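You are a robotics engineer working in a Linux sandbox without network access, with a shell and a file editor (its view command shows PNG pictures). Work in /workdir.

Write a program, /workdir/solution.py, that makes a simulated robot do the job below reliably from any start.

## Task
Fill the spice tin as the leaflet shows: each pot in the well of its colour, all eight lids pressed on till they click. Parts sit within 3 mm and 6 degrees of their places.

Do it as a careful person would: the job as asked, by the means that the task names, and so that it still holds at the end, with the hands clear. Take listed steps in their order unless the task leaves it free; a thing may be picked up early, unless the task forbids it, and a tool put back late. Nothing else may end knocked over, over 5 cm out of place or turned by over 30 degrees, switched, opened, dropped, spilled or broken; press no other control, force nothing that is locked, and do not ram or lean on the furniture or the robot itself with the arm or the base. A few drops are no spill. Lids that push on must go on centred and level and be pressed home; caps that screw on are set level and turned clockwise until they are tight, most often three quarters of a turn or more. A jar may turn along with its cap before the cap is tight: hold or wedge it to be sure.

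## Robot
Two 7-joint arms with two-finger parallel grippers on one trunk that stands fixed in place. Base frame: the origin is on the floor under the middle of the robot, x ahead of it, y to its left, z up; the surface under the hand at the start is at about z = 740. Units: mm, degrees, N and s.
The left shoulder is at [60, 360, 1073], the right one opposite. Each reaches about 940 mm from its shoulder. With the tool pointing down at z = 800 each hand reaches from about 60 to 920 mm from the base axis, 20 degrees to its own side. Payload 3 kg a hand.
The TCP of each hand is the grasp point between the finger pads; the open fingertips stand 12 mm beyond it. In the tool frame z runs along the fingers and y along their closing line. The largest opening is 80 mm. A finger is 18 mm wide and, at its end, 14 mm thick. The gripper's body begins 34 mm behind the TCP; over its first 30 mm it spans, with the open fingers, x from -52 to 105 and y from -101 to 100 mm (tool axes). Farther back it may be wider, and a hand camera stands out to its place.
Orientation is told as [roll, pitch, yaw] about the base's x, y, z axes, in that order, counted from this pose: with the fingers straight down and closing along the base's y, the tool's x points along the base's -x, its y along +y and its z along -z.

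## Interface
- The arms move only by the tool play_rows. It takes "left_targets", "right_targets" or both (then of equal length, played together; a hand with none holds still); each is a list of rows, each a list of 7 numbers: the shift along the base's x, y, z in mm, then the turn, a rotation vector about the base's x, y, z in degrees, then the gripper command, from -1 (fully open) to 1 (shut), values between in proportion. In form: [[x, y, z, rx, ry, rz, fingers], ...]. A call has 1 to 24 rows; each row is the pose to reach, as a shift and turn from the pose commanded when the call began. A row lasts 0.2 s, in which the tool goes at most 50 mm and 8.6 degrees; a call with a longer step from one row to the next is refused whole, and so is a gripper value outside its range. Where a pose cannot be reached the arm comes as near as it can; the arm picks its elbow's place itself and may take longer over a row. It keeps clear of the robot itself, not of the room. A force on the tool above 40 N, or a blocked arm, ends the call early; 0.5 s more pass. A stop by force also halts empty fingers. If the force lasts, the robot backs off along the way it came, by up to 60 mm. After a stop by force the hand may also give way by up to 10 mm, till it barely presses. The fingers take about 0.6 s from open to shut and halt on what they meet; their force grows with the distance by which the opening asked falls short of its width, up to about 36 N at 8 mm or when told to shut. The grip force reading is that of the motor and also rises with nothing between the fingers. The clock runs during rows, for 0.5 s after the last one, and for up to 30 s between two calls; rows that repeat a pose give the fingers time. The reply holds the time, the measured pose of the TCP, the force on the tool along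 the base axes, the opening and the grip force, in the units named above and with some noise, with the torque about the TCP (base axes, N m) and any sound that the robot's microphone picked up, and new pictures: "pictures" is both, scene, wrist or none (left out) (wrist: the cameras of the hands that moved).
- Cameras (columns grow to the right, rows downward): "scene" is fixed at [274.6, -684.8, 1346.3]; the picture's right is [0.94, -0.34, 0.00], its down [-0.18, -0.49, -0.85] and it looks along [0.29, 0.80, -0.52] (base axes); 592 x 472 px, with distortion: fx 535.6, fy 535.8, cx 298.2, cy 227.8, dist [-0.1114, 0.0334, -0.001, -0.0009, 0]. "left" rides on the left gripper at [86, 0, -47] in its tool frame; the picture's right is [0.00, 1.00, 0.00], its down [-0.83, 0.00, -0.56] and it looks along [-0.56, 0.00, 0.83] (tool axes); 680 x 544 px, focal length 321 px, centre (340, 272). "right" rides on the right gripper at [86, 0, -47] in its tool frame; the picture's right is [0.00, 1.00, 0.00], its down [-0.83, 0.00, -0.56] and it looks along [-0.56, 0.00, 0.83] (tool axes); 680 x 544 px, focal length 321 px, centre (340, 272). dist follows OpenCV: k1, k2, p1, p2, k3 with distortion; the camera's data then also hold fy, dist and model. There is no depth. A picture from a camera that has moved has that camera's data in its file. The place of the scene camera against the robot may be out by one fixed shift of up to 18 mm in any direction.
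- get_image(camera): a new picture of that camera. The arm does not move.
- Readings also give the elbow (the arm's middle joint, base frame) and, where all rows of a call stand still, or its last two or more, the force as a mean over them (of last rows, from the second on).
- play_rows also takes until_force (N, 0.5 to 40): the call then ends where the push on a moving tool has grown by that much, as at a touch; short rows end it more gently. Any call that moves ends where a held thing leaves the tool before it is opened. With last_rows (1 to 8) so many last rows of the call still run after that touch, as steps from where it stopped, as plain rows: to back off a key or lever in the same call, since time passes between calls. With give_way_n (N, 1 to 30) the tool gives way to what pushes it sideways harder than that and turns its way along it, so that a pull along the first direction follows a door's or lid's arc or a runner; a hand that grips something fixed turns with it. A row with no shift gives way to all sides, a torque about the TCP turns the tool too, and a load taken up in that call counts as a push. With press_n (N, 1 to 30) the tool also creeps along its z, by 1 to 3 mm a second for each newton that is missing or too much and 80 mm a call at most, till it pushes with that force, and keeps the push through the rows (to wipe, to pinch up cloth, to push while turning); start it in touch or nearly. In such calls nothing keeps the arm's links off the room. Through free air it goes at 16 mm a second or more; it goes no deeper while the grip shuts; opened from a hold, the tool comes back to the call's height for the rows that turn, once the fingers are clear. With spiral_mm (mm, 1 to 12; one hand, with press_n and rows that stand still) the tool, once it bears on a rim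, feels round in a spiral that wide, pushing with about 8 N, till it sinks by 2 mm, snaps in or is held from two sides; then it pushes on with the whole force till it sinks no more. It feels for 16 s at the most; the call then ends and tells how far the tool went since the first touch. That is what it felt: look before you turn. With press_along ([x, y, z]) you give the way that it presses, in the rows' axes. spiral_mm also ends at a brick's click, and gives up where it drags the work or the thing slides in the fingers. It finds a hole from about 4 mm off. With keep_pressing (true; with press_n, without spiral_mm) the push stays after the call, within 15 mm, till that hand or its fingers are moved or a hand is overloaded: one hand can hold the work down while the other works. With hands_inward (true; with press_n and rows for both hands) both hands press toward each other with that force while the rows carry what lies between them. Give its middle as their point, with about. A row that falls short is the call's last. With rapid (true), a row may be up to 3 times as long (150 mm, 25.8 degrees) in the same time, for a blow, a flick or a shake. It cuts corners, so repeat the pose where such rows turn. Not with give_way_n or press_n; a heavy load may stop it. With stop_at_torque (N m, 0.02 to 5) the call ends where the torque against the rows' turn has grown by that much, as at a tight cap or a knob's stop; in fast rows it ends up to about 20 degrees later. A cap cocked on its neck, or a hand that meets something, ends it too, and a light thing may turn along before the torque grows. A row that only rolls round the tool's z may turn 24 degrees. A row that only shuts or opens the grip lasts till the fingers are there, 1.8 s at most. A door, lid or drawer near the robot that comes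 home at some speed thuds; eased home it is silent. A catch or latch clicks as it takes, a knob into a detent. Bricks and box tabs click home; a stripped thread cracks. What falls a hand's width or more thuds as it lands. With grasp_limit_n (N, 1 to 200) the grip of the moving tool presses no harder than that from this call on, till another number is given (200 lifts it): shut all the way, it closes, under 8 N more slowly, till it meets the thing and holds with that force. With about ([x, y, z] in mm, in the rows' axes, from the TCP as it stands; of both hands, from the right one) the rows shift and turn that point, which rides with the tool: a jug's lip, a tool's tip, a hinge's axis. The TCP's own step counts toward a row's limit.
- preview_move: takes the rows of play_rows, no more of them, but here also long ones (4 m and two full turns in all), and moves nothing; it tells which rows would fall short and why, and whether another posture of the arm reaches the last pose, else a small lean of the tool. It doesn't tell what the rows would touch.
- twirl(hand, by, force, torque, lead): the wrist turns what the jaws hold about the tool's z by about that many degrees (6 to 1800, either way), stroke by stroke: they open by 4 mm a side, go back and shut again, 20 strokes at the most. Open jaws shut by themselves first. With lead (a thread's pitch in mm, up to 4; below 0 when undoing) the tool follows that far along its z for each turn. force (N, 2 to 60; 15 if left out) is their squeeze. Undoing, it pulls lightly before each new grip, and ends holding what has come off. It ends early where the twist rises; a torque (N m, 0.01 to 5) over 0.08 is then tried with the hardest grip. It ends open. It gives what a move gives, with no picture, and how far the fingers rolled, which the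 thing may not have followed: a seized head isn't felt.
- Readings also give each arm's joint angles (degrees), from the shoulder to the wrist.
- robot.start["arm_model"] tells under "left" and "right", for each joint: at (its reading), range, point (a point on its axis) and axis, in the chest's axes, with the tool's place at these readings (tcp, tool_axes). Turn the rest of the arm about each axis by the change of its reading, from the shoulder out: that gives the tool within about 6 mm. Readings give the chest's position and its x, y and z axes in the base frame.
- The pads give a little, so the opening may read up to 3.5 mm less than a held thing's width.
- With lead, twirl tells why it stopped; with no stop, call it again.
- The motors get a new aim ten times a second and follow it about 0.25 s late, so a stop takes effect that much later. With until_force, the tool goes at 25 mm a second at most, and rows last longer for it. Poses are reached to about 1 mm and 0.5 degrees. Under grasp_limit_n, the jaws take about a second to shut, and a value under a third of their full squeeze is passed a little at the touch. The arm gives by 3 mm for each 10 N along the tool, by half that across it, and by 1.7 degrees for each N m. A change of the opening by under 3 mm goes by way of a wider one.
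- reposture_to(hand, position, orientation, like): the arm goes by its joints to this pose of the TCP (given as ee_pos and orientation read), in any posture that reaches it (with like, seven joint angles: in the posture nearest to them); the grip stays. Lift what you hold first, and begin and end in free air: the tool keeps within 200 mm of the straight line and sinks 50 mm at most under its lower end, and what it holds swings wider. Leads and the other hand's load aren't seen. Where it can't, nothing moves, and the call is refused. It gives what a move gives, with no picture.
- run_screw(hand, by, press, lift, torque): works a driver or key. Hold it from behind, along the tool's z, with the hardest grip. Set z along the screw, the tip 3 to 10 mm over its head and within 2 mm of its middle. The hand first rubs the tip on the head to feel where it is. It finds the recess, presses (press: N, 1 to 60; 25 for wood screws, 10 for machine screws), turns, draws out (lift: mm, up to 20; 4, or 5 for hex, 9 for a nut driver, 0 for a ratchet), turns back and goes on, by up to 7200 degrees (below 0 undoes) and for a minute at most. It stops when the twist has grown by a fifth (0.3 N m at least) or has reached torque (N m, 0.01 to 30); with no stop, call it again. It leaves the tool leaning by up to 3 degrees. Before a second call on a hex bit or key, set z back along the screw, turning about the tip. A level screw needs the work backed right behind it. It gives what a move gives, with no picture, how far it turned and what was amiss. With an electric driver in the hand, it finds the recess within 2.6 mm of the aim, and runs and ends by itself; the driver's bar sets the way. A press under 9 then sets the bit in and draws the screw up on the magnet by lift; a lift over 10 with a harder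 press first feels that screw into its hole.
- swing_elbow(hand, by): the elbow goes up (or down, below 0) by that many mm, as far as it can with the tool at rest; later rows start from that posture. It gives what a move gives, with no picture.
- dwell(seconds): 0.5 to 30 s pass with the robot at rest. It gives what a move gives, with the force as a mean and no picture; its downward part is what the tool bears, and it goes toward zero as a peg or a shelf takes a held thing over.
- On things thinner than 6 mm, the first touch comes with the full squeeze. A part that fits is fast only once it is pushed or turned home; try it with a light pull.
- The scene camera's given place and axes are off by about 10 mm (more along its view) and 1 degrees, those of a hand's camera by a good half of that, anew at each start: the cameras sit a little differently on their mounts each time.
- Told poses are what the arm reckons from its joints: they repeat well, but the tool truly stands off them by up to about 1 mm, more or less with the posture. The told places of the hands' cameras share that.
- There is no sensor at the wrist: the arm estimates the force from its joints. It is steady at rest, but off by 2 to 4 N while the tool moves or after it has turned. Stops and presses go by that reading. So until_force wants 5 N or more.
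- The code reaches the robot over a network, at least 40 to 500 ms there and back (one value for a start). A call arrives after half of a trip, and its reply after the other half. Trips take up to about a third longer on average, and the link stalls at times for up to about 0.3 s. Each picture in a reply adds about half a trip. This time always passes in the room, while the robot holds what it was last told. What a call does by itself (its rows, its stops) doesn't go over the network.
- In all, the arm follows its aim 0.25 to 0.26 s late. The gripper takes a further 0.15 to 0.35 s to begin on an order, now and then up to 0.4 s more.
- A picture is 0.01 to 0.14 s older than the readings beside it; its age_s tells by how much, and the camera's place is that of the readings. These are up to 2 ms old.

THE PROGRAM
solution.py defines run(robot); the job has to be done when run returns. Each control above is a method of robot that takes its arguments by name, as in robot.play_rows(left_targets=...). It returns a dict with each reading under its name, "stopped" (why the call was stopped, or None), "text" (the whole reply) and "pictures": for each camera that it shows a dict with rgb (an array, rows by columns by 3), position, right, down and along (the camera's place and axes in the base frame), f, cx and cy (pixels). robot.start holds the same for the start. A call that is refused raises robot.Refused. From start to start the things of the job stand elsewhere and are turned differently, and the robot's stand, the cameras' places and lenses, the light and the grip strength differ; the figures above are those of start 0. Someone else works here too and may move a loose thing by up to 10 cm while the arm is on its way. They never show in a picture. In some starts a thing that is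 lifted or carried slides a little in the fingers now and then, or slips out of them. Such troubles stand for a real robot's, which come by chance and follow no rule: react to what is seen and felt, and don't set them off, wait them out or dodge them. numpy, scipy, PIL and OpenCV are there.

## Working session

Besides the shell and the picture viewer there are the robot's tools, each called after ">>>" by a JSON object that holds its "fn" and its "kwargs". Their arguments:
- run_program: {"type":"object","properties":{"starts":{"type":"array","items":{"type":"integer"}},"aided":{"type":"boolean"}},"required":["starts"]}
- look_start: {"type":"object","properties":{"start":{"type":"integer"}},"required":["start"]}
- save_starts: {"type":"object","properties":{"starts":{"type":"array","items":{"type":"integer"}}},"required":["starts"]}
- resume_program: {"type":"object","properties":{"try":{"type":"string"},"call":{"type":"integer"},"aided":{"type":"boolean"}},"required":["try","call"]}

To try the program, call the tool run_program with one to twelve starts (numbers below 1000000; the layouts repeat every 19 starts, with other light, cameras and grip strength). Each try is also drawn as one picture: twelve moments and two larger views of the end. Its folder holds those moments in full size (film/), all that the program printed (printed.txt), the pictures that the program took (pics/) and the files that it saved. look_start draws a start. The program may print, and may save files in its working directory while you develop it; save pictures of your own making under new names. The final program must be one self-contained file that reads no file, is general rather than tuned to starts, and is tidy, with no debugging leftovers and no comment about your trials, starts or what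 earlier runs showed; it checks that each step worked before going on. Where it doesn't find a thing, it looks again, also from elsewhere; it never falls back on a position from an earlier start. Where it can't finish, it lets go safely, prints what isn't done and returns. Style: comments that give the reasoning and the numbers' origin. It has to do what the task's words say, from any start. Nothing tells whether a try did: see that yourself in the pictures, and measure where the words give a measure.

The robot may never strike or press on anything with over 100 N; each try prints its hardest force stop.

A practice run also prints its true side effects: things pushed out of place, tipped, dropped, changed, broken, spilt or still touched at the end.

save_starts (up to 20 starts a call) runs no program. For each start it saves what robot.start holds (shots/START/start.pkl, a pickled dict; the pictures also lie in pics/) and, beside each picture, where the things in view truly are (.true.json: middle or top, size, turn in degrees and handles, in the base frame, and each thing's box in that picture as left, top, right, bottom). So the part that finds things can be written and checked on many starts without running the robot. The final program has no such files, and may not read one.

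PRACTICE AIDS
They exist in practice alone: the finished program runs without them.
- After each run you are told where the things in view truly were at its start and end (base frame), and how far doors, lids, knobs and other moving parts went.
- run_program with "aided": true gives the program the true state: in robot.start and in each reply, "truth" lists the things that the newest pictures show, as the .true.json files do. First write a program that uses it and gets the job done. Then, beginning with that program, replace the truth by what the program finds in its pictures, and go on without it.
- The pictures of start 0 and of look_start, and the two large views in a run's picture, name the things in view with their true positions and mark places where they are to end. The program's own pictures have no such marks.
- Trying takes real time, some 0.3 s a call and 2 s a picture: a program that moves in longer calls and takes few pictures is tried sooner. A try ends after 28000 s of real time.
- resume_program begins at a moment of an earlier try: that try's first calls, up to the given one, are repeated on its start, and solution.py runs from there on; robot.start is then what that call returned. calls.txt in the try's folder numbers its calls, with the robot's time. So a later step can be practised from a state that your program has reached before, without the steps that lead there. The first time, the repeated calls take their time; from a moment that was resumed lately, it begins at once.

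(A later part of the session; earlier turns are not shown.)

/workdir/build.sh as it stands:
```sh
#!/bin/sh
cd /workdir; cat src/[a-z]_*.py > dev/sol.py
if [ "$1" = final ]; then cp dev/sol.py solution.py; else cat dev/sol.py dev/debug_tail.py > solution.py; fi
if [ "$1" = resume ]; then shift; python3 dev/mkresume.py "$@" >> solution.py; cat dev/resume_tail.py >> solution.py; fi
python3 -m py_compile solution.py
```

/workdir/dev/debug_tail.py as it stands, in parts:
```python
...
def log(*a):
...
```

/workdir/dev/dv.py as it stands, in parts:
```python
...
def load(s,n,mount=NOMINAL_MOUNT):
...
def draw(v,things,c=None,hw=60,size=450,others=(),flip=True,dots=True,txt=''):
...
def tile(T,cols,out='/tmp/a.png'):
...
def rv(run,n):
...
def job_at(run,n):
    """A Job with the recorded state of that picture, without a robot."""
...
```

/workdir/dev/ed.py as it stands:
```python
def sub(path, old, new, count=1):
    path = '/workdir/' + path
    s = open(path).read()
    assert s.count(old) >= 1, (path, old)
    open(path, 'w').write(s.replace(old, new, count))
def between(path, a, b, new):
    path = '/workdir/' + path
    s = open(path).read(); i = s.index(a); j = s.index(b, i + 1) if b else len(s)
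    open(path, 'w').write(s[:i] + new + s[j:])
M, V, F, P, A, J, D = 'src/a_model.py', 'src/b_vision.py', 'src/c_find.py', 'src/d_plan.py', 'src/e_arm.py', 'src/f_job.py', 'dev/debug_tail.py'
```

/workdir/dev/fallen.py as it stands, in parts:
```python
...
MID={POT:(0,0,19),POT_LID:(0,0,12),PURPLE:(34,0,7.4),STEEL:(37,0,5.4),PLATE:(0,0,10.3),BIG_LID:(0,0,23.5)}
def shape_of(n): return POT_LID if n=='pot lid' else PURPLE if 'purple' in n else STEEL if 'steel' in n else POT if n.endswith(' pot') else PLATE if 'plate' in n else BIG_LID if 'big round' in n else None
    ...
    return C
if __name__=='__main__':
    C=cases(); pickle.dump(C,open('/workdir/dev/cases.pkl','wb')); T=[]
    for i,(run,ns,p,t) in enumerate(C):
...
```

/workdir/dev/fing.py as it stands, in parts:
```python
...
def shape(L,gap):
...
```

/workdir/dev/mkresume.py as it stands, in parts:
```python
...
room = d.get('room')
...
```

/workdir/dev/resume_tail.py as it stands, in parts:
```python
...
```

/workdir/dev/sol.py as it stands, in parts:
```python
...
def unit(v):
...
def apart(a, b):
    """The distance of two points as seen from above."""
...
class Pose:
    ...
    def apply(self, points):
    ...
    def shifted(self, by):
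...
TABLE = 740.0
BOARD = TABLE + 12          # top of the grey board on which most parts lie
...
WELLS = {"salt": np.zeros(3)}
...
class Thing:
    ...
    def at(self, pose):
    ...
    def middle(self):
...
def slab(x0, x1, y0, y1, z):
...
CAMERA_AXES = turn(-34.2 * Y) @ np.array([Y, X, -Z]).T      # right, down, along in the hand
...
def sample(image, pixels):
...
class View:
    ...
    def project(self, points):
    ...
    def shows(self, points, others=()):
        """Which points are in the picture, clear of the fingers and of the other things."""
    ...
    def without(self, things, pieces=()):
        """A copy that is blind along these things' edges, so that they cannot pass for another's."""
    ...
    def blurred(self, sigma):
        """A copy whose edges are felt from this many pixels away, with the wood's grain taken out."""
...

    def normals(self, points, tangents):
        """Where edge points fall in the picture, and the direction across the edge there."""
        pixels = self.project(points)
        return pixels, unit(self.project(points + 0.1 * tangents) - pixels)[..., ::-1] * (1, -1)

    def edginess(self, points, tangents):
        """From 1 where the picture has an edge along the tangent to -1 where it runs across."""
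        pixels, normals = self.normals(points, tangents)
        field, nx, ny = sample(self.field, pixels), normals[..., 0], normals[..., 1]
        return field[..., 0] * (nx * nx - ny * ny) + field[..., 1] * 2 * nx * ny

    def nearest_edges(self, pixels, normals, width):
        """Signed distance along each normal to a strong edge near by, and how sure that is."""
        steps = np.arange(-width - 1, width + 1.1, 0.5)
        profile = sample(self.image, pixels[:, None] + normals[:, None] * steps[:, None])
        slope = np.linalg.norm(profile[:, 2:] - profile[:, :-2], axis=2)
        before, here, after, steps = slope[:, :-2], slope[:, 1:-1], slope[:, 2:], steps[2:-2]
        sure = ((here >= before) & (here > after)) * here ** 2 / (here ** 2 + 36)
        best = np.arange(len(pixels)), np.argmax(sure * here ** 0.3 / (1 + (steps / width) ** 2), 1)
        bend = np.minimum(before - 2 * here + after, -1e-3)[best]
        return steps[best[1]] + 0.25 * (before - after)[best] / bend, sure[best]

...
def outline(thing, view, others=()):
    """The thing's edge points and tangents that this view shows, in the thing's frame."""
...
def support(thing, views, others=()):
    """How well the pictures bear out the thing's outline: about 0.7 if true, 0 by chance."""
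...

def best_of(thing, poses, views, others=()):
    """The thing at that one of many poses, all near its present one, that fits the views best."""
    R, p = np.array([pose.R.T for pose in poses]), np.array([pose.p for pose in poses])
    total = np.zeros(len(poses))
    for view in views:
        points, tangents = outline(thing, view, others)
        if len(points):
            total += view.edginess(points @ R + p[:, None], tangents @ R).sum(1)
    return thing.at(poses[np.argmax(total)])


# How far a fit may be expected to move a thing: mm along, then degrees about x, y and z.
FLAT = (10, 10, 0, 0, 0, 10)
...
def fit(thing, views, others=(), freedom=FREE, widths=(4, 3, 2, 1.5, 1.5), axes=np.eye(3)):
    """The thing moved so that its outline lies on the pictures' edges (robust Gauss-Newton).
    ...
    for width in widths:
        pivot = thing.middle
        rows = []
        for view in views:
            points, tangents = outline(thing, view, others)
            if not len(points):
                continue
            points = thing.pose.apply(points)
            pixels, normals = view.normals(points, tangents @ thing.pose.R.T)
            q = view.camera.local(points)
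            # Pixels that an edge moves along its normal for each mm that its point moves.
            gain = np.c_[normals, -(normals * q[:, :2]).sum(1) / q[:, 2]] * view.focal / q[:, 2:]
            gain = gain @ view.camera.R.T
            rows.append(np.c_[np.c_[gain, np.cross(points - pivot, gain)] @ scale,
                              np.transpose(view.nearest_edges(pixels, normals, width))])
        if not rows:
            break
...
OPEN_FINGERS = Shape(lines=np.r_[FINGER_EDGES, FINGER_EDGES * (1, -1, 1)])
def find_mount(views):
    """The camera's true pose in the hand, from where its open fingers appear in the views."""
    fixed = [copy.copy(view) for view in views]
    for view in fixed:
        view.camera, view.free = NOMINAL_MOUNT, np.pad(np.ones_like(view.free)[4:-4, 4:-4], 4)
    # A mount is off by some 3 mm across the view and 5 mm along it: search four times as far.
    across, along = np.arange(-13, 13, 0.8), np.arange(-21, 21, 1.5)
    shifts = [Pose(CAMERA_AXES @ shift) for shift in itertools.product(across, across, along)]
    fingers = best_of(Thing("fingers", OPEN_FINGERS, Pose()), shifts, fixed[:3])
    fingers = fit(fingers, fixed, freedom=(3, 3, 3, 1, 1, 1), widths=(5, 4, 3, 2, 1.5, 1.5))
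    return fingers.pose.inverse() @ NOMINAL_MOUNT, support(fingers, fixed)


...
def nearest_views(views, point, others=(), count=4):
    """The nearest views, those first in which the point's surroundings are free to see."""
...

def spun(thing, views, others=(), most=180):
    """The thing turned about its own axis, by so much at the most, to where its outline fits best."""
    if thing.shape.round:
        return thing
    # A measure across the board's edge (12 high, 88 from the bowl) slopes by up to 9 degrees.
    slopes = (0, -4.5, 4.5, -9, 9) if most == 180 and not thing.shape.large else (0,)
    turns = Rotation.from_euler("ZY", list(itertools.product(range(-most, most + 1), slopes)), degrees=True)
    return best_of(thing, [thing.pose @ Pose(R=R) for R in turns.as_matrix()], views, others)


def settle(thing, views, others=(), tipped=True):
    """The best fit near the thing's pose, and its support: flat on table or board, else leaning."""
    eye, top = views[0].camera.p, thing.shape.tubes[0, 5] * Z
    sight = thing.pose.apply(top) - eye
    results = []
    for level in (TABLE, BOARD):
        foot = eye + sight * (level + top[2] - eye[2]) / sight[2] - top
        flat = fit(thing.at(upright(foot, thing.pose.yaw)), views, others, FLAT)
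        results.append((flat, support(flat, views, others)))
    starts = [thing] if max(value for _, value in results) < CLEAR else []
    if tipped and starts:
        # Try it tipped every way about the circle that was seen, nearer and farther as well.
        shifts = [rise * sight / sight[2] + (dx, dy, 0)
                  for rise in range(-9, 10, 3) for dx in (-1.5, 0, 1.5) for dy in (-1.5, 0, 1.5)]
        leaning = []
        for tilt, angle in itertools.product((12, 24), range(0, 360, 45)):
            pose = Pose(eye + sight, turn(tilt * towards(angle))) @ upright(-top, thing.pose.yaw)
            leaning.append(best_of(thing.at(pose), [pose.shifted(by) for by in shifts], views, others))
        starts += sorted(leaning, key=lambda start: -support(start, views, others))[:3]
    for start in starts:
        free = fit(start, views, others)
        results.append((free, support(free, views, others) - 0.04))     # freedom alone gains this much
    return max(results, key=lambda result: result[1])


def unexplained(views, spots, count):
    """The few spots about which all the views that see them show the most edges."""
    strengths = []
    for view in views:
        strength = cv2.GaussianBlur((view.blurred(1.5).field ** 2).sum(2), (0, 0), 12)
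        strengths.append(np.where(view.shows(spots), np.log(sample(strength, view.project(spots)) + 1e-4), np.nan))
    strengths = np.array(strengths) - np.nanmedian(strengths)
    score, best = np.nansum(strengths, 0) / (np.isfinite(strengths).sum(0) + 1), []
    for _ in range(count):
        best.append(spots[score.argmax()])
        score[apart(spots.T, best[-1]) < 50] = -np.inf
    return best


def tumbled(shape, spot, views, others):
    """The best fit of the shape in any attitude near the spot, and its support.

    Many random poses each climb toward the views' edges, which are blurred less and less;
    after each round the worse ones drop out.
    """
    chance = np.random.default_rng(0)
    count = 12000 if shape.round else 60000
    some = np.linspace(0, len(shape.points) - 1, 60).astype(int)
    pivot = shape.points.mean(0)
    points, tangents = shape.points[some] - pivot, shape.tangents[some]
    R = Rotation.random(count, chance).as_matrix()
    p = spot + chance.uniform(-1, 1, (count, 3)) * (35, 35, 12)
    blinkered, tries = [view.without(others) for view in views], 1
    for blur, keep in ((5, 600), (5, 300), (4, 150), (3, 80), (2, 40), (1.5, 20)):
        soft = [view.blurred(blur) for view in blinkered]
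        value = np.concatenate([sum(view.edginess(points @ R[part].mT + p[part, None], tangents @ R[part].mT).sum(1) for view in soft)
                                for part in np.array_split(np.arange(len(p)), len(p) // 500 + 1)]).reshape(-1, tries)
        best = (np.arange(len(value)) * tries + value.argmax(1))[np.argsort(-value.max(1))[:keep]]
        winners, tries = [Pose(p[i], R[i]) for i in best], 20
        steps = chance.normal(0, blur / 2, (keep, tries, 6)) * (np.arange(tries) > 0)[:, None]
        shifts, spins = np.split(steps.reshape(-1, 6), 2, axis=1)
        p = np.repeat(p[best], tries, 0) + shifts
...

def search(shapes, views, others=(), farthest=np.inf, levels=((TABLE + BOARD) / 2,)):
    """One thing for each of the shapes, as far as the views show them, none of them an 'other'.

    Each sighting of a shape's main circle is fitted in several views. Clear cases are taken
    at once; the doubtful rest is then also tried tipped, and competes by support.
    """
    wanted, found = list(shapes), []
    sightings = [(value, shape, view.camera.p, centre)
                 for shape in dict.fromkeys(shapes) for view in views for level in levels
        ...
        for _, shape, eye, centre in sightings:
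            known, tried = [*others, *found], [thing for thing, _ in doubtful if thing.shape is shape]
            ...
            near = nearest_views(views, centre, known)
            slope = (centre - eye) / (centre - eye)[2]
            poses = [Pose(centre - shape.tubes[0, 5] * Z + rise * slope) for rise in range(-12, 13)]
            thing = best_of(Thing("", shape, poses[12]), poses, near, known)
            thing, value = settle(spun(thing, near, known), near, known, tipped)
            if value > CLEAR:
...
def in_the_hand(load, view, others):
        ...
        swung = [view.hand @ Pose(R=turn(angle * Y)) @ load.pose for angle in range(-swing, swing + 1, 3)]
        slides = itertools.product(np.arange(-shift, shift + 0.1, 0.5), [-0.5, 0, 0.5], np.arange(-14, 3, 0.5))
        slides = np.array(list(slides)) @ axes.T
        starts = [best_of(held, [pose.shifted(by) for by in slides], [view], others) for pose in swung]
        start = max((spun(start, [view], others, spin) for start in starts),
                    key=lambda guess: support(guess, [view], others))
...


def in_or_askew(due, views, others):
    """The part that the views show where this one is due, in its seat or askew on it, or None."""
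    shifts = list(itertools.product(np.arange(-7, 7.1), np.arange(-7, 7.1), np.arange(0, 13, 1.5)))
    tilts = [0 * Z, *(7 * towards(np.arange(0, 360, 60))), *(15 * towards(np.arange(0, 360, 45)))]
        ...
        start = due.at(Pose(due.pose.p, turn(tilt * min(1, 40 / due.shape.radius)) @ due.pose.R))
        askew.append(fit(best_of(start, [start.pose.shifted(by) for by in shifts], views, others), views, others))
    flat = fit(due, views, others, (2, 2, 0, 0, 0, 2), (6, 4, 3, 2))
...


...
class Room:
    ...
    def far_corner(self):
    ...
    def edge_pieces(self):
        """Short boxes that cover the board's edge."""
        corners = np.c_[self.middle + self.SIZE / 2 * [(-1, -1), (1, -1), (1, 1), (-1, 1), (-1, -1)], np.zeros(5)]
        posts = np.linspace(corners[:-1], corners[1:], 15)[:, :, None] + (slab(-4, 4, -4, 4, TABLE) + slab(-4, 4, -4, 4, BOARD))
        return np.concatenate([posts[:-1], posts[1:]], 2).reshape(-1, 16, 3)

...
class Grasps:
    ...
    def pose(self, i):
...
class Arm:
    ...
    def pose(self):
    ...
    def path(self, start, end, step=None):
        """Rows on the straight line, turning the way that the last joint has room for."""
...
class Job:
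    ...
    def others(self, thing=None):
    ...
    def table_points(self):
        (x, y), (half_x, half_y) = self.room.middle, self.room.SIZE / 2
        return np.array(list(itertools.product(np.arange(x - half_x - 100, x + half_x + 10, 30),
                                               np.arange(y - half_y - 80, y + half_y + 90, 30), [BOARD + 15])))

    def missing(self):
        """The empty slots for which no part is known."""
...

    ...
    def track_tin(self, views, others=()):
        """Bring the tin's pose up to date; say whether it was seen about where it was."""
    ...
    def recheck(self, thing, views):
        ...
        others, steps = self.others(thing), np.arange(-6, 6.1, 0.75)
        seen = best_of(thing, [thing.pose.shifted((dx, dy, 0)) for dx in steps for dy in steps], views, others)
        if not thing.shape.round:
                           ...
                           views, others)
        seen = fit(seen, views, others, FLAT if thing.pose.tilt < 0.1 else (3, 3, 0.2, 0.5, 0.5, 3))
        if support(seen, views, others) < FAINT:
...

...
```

View /tmp/a.png

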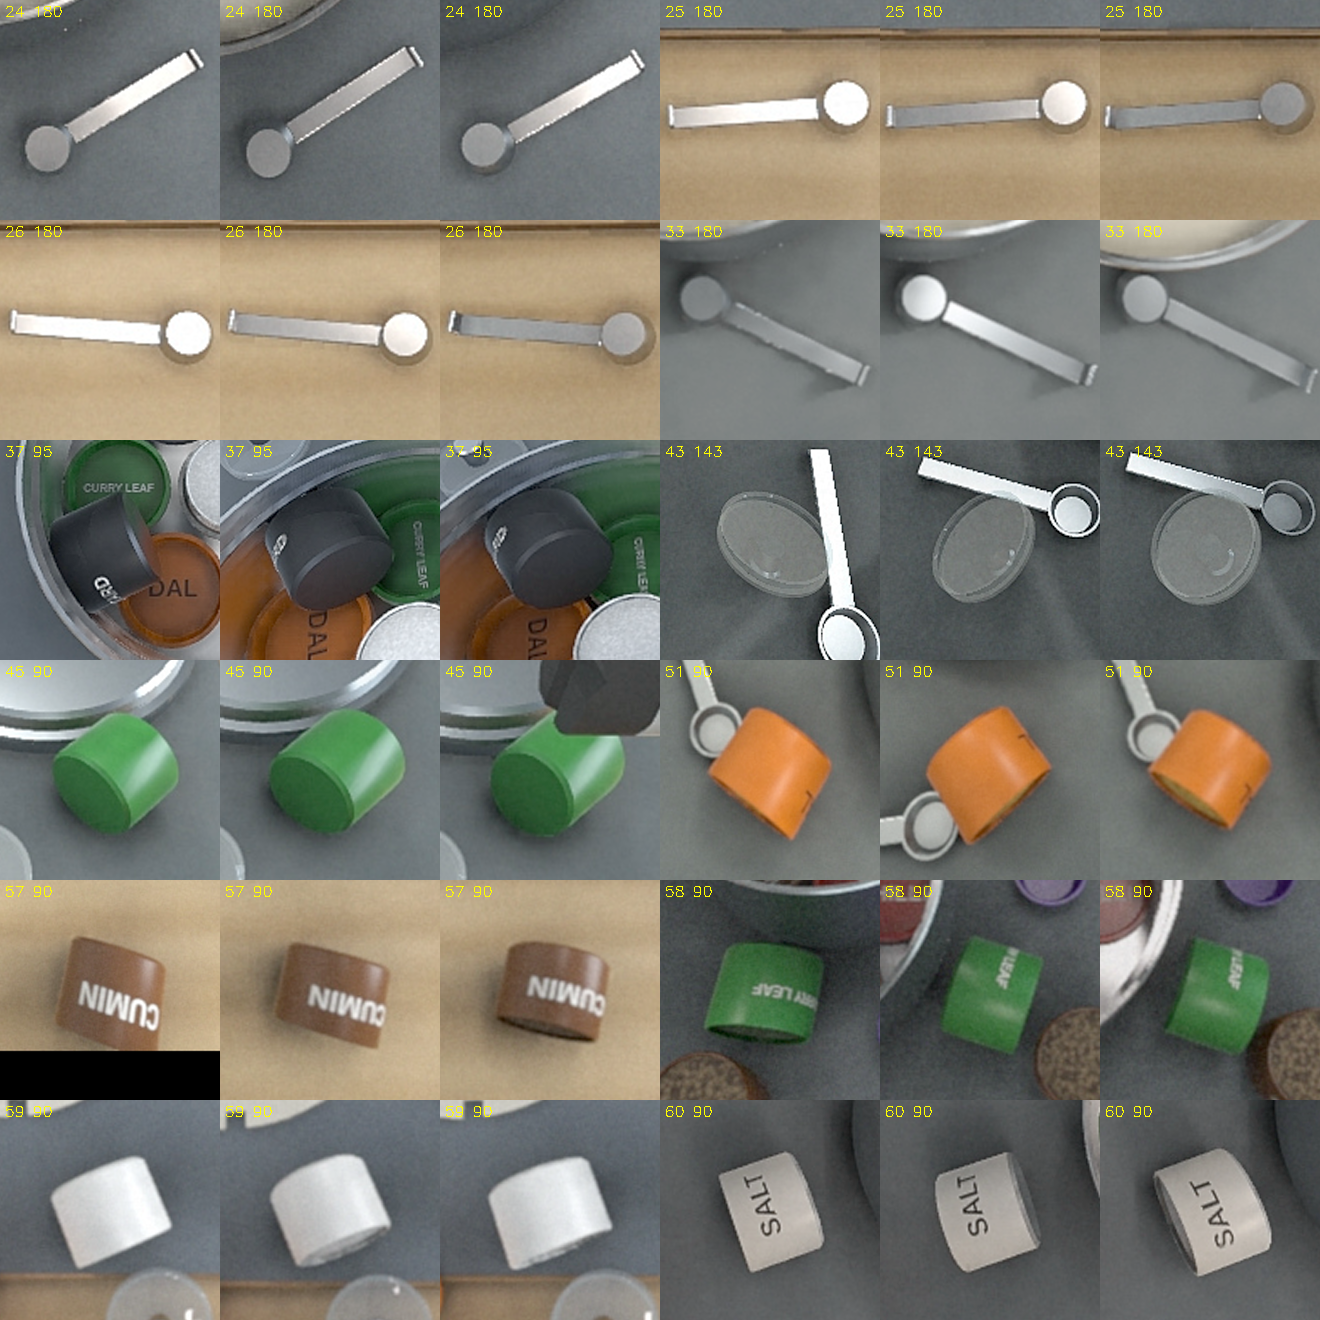

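```bash
cd /workdir && cp -r src /tmp/src_021 && python3 - <<'E'
import sys; sys.path.insert(0,'dev')
from ed import *
between(V,'def best_of','# How far a fit','''def grid(*ranges):
    return np.array(list(itertools.product(*ranges)), float)


def best_shift(thing, shifts, views, others=()):
    """The thing moved by that one of many small shifts with which it fits the views best."""
    total = np.zeros(len(shifts))
    for view in views:
        points, tangents = outline(thing, view, others)
        if len(points):
            total += view.edginess(thing.pose.apply(points), tangents @ thing.pose.R.T, shifts[:, None]).sum(1)
    return thing.at(thing.pose.shifted(shifts[total.argmax()]))


def best_turn(thing, attitudes, views, others=()):
    """The thing in that one of many attitudes in which it fits the views best."""
    total, R = np.zeros(len(attitudes)), np.swapaxes(attitudes, 1, 2)
    for view in views:
        points, tangents = outline(thing, view, others)
        if len(points):
            total += view.edginess(points @ R + thing.pose.p, tangents @ R).sum(1)
    return thing.at(Pose(thing.pose.p, attitudes[total.argmax()]))


''')
between(V,'    def edginess','    def nearest_edges','''    def edginess(self, points, tangents, shifts=0):
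        """From 1 where the picture has an edge along the tangent to -1 where it runs across."""
        nx, ny = np.moveaxis(self.normals(points, tangents), -1, 0)
        field = sample(self.field, self.project(points + shifts))
        return field[..., 0] * (nx * nx - ny * ny) + field[..., 1] * 2 * nx * ny

''')
between(V,'    def normals','    def edginess','''    def normals(self, points, tangents):
        """The direction across each edge in the picture."""
        return unit(self.project(points + 0.1 * tangents) - self.project(points))[..., ::-1] * (1, -1)

''')
sub(V,"pixels, normals = view.normals(points, tangents @ thing.pose.R.T)","pixels, normals = view.project(points), view.normals(points, tangents @ thing.pose.R.T)")
sub(V,'''    shifts = [Pose(CAMERA_AXES @ shift) for shift in itertools.product(across, across, along)]
    fingers = best_of(Thing("fingers", OPEN_FINGERS, Pose()), shifts, fixed[:3])
''','''    fingers = best_shift(Thing("fingers", OPEN_FINGERS, Pose()), grid(across, across, along) @ CAMERA_AXES.T, fixed[:3])
''')
sub(F,'''    turns = Rotation.from_euler("ZY", list(itertools.product(range(-most, most + 1), slopes)), degrees=True)
    return best_of(thing, [thing.pose @ Pose(R=R) for R in turns.as_matrix()], views, others)
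''','''    return best_turn(thing, thing.pose.R @ attitudes(range(-most, most + 1), slopes), views, others)
''')
sub(F,'def spun(','''def attitudes(yaws, pitches=(0,), rolls=(0,)):
    return Rotation.from_euler("ZYX", grid(yaws, pitches, rolls), degrees=True).as_matrix()


def spun(''')
sub(F,'''        shifts = [rise * sight / sight[2] + (dx, dy, 0)
                  for rise in range(-9, 10, 3) for dx in (-1.5, 0, 1.5) for dy in (-1.5, 0, 1.5)]
''','''        shifts = grid((-1.5, 0, 1.5), (-1.5, 0, 1.5), range(-9, 10, 3)) @ [X, Y, sight / sight[2]]
''')
sub(F,"best_of(thing.at(pose), [pose.shifted(by) for by in shifts], views, others)","best_shift(thing.at(pose), shifts, views, others)")
sub(F,'''            slope = (centre - eye) / (centre - eye)[2]
            poses = [Pose(centre - shape.tubes[0, 5] * Z + rise * slope) for rise in range(-12, 13)]
            thing = best_of(Thing("", shape, poses[12]), poses, near, known)
''','''            along_sight = np.outer(range(-12, 13), centre - eye) / (centre - eye)[2]
            thing = best_shift(Thing("", shape, Pose(centre - shape.tubes[0, 5] * Z)), along_sight, near, known)
''')
sub(F,'''        slides = itertools.product(np.arange(-shift, shift + 0.1, 0.5), [-0.5, 0, 0.5], np.arange(-14, 3, 0.5))
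        slides = np.array(list(slides)) @ axes.T
        starts = [best_of(held, [pose.shifted(by) for by in slides], [view], others) for pose in swung]
''','''        slides = grid(np.arange(-shift, shift + 0.1, 0.5), [-0.5, 0, 0.5], np.arange(-14, 3, 0.5)) @ axes.T
        starts = [best_shift(load.at(pose), slides, [view], others) for pose in swung]
''')
sub(F,"list(itertools.product(np.arange(-7, 7.1), np.arange(-7, 7.1), np.arange(0, 13, 1.5)))","grid(range(-7, 8), range(-7, 8), np.arange(0, 13, 1.5))")
sub(F,"best_of(start, [start.pose.shifted(by) for by in shifts], views, others)","best_shift(start, shifts, views, others)")
between(J,"        seen = best_of(thing,","        seen = fit(seen, views, others, FLAT",'''        seen = best_shift(thing, grid(steps, steps, [0]), views, others)
        if not thing.shape.round:
            seen = best_turn(seen, attitudes(np.arange(-24, 24, 0.4)) @ seen.pose.R, views, others)
''')
between(J,"        return np.array(list(itertools.product(np.arange(x - half_x","    def missing",'''        return grid(np.arange(x - half_x - 100, x + half_x + 10, 30),
                    np.arange(y - half_y - 80, y + half_y + 90, 30), [BOARD + 15])

''')
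between(F,'def unexplained','def search','''def unexplained(views, spots, count):
    """The few spots above which the views show the most edges that run in all directions."""
    strengths, spots = [], np.array(spots)
    for view in views:
        field = view.blurred(1.5).field
        size = np.linalg.norm(field, axis=2, keepdims=True)
        mean = cv2.GaussianBlur(np.dstack([size, field]) * size, (0, 0), 16)
        varied = sample(mean[..., 0] - np.hypot(mean[..., 1], mean[..., 2]), view.project(spots + 20 * Z))
        strengths.append(np.where(view.shows(spots + 20 * Z), np.log(varied + 1e-3), np.nan))
    strengths = np.array(strengths) - np.nanmedian(strengths)
    score, best = np.nansum(strengths, 0) / (np.isfinite(strengths).sum(0) + 1), []
    for _ in range(count):
        best.append(spots[score.argmax()])
        score[apart(spots.T, best[-1]) < 40] = -np.inf
    return best


# A round part may lie any way. A measure rests on a face or a side, and its handle may be propped up.
ANY_WAY = np.concatenate([attitudes(np.arange(0, 360, 15 / max(np.sin(np.radians(tilt)), 0.01)), [tilt])
                          for tilt in range(0, 181, 18)])
MEASURE_WAYS = attitudes(range(0, 360, 5), (0, -20), (0, 84, -84, 180))


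def tumbled(shape, spot, views, others):
    """The shape's best fit in any attitude, lying near the spot and up to 12 above it; and its support."""
    soft, starts = [view.blurred(2.5) for view in views], []
    shifts = grid(range(-28, 29, 4), range(-28, 29, 4), (0, 12))
    for R in ANY_WAY if shape.round else MEASURE_WAYS:
        foot = np.r_[R[:2, 2] * shape.height / 2, (shape.points @ R[2]).min()]
        starts.append(best_shift(Thing("", shape, Pose(spot - foot, R)), shifts, soft, others))
    starts.sort(key=lambda start: -support(start, soft, others))
    fits = [fit(start, views, others, (5, 5, 2, 8, 8, 8), (6, 4, 3, 2, 1.5)) for start in starts[:12]]
    return max(((thing, support(thing, views, others)) for thing in fits), key=lambda result: result[1])


''')
sub(F,"(slab(-4, 4, -4, 4, TABLE) + slab(-4, 4, -4, 4, BOARD))","(slab(-8, 8, -8, 8, TABLE) + slab(-8, 8, -8, 8, BOARD))")
E
./build.sh; cat > dev/tf.py <<'E'
import time,sys
from fallen import *
cv2.setNumThreads(1)
def setup(run,ns):
    vs=[rv(run,n) for n in ns]; j=job_at(run,ns[0]); j.loose=[t for t in j.loose if t.name!='ghost']; j.track_tin(vs,j.loose); return vs,j
def one(a):
    i,(run,ns,p,t)=a; vs,j=setup(run,ns); sh=shape_of(t['name']); c=np.array(t['centre']); t0=time.time()
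    oth=j.others(); bl=[v.without(oth,j.room.edge_pieces()) for v in vs]
    spots=grid(np.arange(j.room.middle[0]-300,j.room.far_corner[0],6),np.arange(-500,700,6),[TABLE]); spots=spots[(apart(spots.T,j.tin.pose.p)>110)&(apart(spots.T,p)<260)]
    S=unexplained(bl,spots,8); d=[apart(s,c) for s in S]; k=int(np.argmin(np.array(d).clip(45-25*sh.round)))
    if apart(c,j.tin.pose.p)<100: S[k]=np.r_[c[:2]+10,BOARD+4]
    o=f"{i} {t['name']} tilt {t['tilt']} rank {k} d {d[k]:.0f} "
    R=[]
    for s in [S[k]]+[s for s,x in zip(S,d) if x>70][:2]:
        near=[x for x in oth if apart(x.pose.p,s)<x.shape.radius+sh.radius+60]
        R.append(tumbled(sh,s,nearest_views(bl,s+20*Z,near),near))
    th,val=R[0]
    return o+f"sup {val:.2f} err {(th.pose.apply(MID[sh])-c).round(1)} tilt {th.pose.tilt:.0f} false {[(round(float(v),2),round(x.pose.tilt)) for x,v in R[1:]]} {time.time()-t0:.0f}s", draw(nearest_views(vs,c)[0],[th],c,60,220,txt=str(i))
if __name__=='__main__':
    from multiprocessing import Pool
    T=[]
    for o,im in Pool(2).imap(one,[(i,c) for i,c in enumerate(pickle.load(open('cases.pkl','rb'))) if c[3]['tilt']>5]): print(o,flush=True); T.append(im)
    tile(T,6)
E
cd dev; python3 tf.py
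```

```text
1 purple measure tilt 9 rank 1 d 35 sup 0.85 err [ 0.   2.5 -0.4] tilt 10 false [(0.54, 82), (0.56, 166)] 33s
2 pot lid tilt 143 rank 1 d 5 sup 0.57 err [-1.   2.1 -0.3] tilt 141 false [(0.33, 70), (0.26, 107)] 8s
3 pot lid tilt 143 rank 1 d 9 sup 0.56 err [ 1.3  2.  -0.7] tilt 143 false [(0.29, 118), (0.32, 93)] 7s
6 pot lid tilt 143 rank 6 d 36 sup 0.53 err [39.1 32.4  0.3] tilt 143 false [(0.31, 133), (0.31, 106)] 8s
7 pot lid tilt 143 rank 3 d 11 sup 0.57 err [ 0.1  0.  -0. ] tilt 142 false [(0.59, 5), (0.69, 155)] 9s
13 pot lid tilt 143 rank 2 d 20 sup 0.56 err [ 1.8 -0.6 -1.1] tilt 143 false [(0.27, 129), (0.76, 145)] 8s
14 cumin pot tilt 111 rank 7 d 142 sup 0.66 err [ 1.3  0.6 -0.4] tilt 65 false [(0.43, 53), (0.35, 36)] 7s
15 purple measure tilt 84 rank 0 d 38 sup 0.57 err [-7.5 -1.5 -5. ] tilt 18 false [(0.35, 14), (0.28, 3)] 34s
16 pot lid tilt 143 rank 2 d 5 sup 0.58 err [ 0.2 -0.1 -1.3] tilt 152 false [(0.74, 170), (0.73, 170)] 8s
17 pot lid tilt 180 rank 1 d 4 sup 0.73 err [ 1.4 -1.1 -0.9] tilt 170 false [(0.55, 72), (0.55, 152)] 6s
18 turmeric pot tilt 42 rank 6 d 16 sup 0.80 err [-0.2 -0.  -0.6] tilt 42 false [(0.58, 76), (0.45, 19)] 5s
22 small steel measure tilt 84 rank 1 d 44 sup 0.44 err [ 1.7 -2.  -5.2] tilt 82 false [(0.55, 78), (0.24, 3)] 38s
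24 small steel measure tilt 180 rank 0 d 37 sup 0.66 err [ 0.3 -0.7  2. ] tilt 179 false [(0.28, 81), (0.1, 84)] 40s
25 small steel measure tilt 180 rank 0 d 37 sup 0.79 err [ 0.2 -0.   0.2] tilt 176 false [(0.79, 174), (0.46, 83)] 28s
26 small steel measure tilt 180 rank 0 d 35 sup 0.82 err [ 0.2 -1.2  2. ] tilt 177 false [(0.82, 177), (0.6, 101)] 30s
33 small steel measure tilt 180 rank 0 d 34 sup 0.59 err [48.  16.5  4.1] tilt 176 false [(0.37, 80), (0.45, 118)] 56s
37 mustard pot tilt 95 rank 1 d 96 sup 0.52 err [ 0.2  1.4 -0.4] tilt 87 false [(0.22, 98), (0.52, 87)] 8s
42 pot lid tilt 14 rank 1 d 8 sup 0.64 err [ 0.5  0.1 -0.8] tilt 14 false [(0.23, 106), (0.28, 173)] 9s
43 pot lid tilt 143 rank 1 d 21 sup 0.52 err [ 0.5 -0.2 -0.2] tilt 145 false [(0.78, 178), (0.22, 148)] 14s
45 curry leaf pot tilt 90 rank 0 d 15 sup 0.69 err [-2.4 -1.  -0.4] tilt 87 false [(0.37, 40), (0.46, 78)] 6s
51 dal pot tilt 90 rank 0 d 13 sup 0.72 err [ 0.1 -0.   1.8] tilt 91 false [(0.21, 55), (0.29, 114)] 9s
57 cumin pot tilt 90 rank 0 d 15 sup 0.62 err [-0.8  0.3  0.6] tilt 90 false [(0.39, 40), (0.4, 37)] 5s
58 curry leaf pot tilt 90 rank 0 d 4 sup 0.66 err [-1.8 -1.1 -0.8] tilt 90 false [(0.4, 168), (0.2, 165)] 9s
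59 salt pot tilt 90 rank 1 d 11 sup 0.73 err [-0.7 -0.2  0.9] tilt 90 false [(0.66, 15), (0.45, 18)] 6s
60 salt pot tilt 90 rank 0 d 5 sup 0.71 err [ 0.3  0.1 -0.3] tilt 91 false [(0.49, 11), (0.43, 120)] 7s
```

View /tmp/a.png

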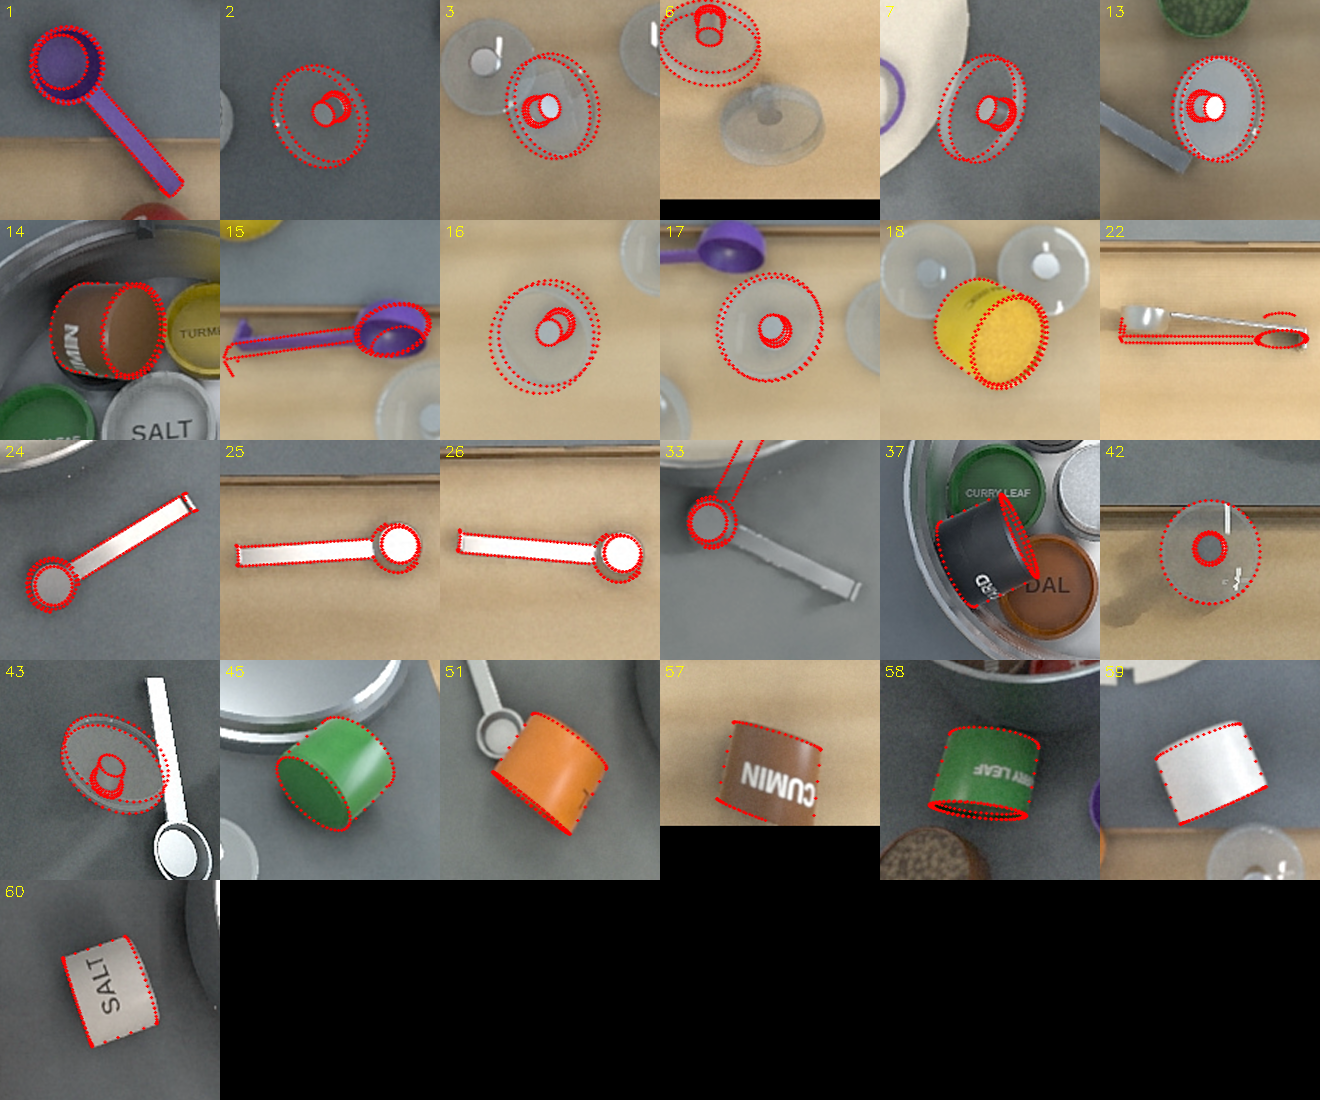

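```bash
cd /workdir/dev && cat > /tmp/p.py <<'E'
import sys,glob,re; sys.path.insert(0,'/workdir/dev')
from dv import *
T=[]
for run in ('020_start78','020_start85','020_start88','020_start91','021_start104'):
    row={}
    cur=None
    for l in open(f'/workdir/runs/{run}/log.txt'):
        m=re.search(r'PLAN (.*) pot \[',l)
        if 'PLAN' in l: cur=m and m.group(1)
        m=re.search(r'recheck \[(\d+), (\d+)\]',l)
        if m and cur:
            v=rv(run,int(m.group(2))); t=[t for t in v.truth if t['name']==cur+' pot'][0]
            row[cur]=draw(v,[],np.array(t['centre'])+8*Z,36,190,txt=f"{np.linalg.norm(v.camera.p-t['centre']):.0f}")
    T+=[row[k] for k in WELLS]
tile(T,7)
E
python3 /tmp/p.py
```

```text
(no output)
```

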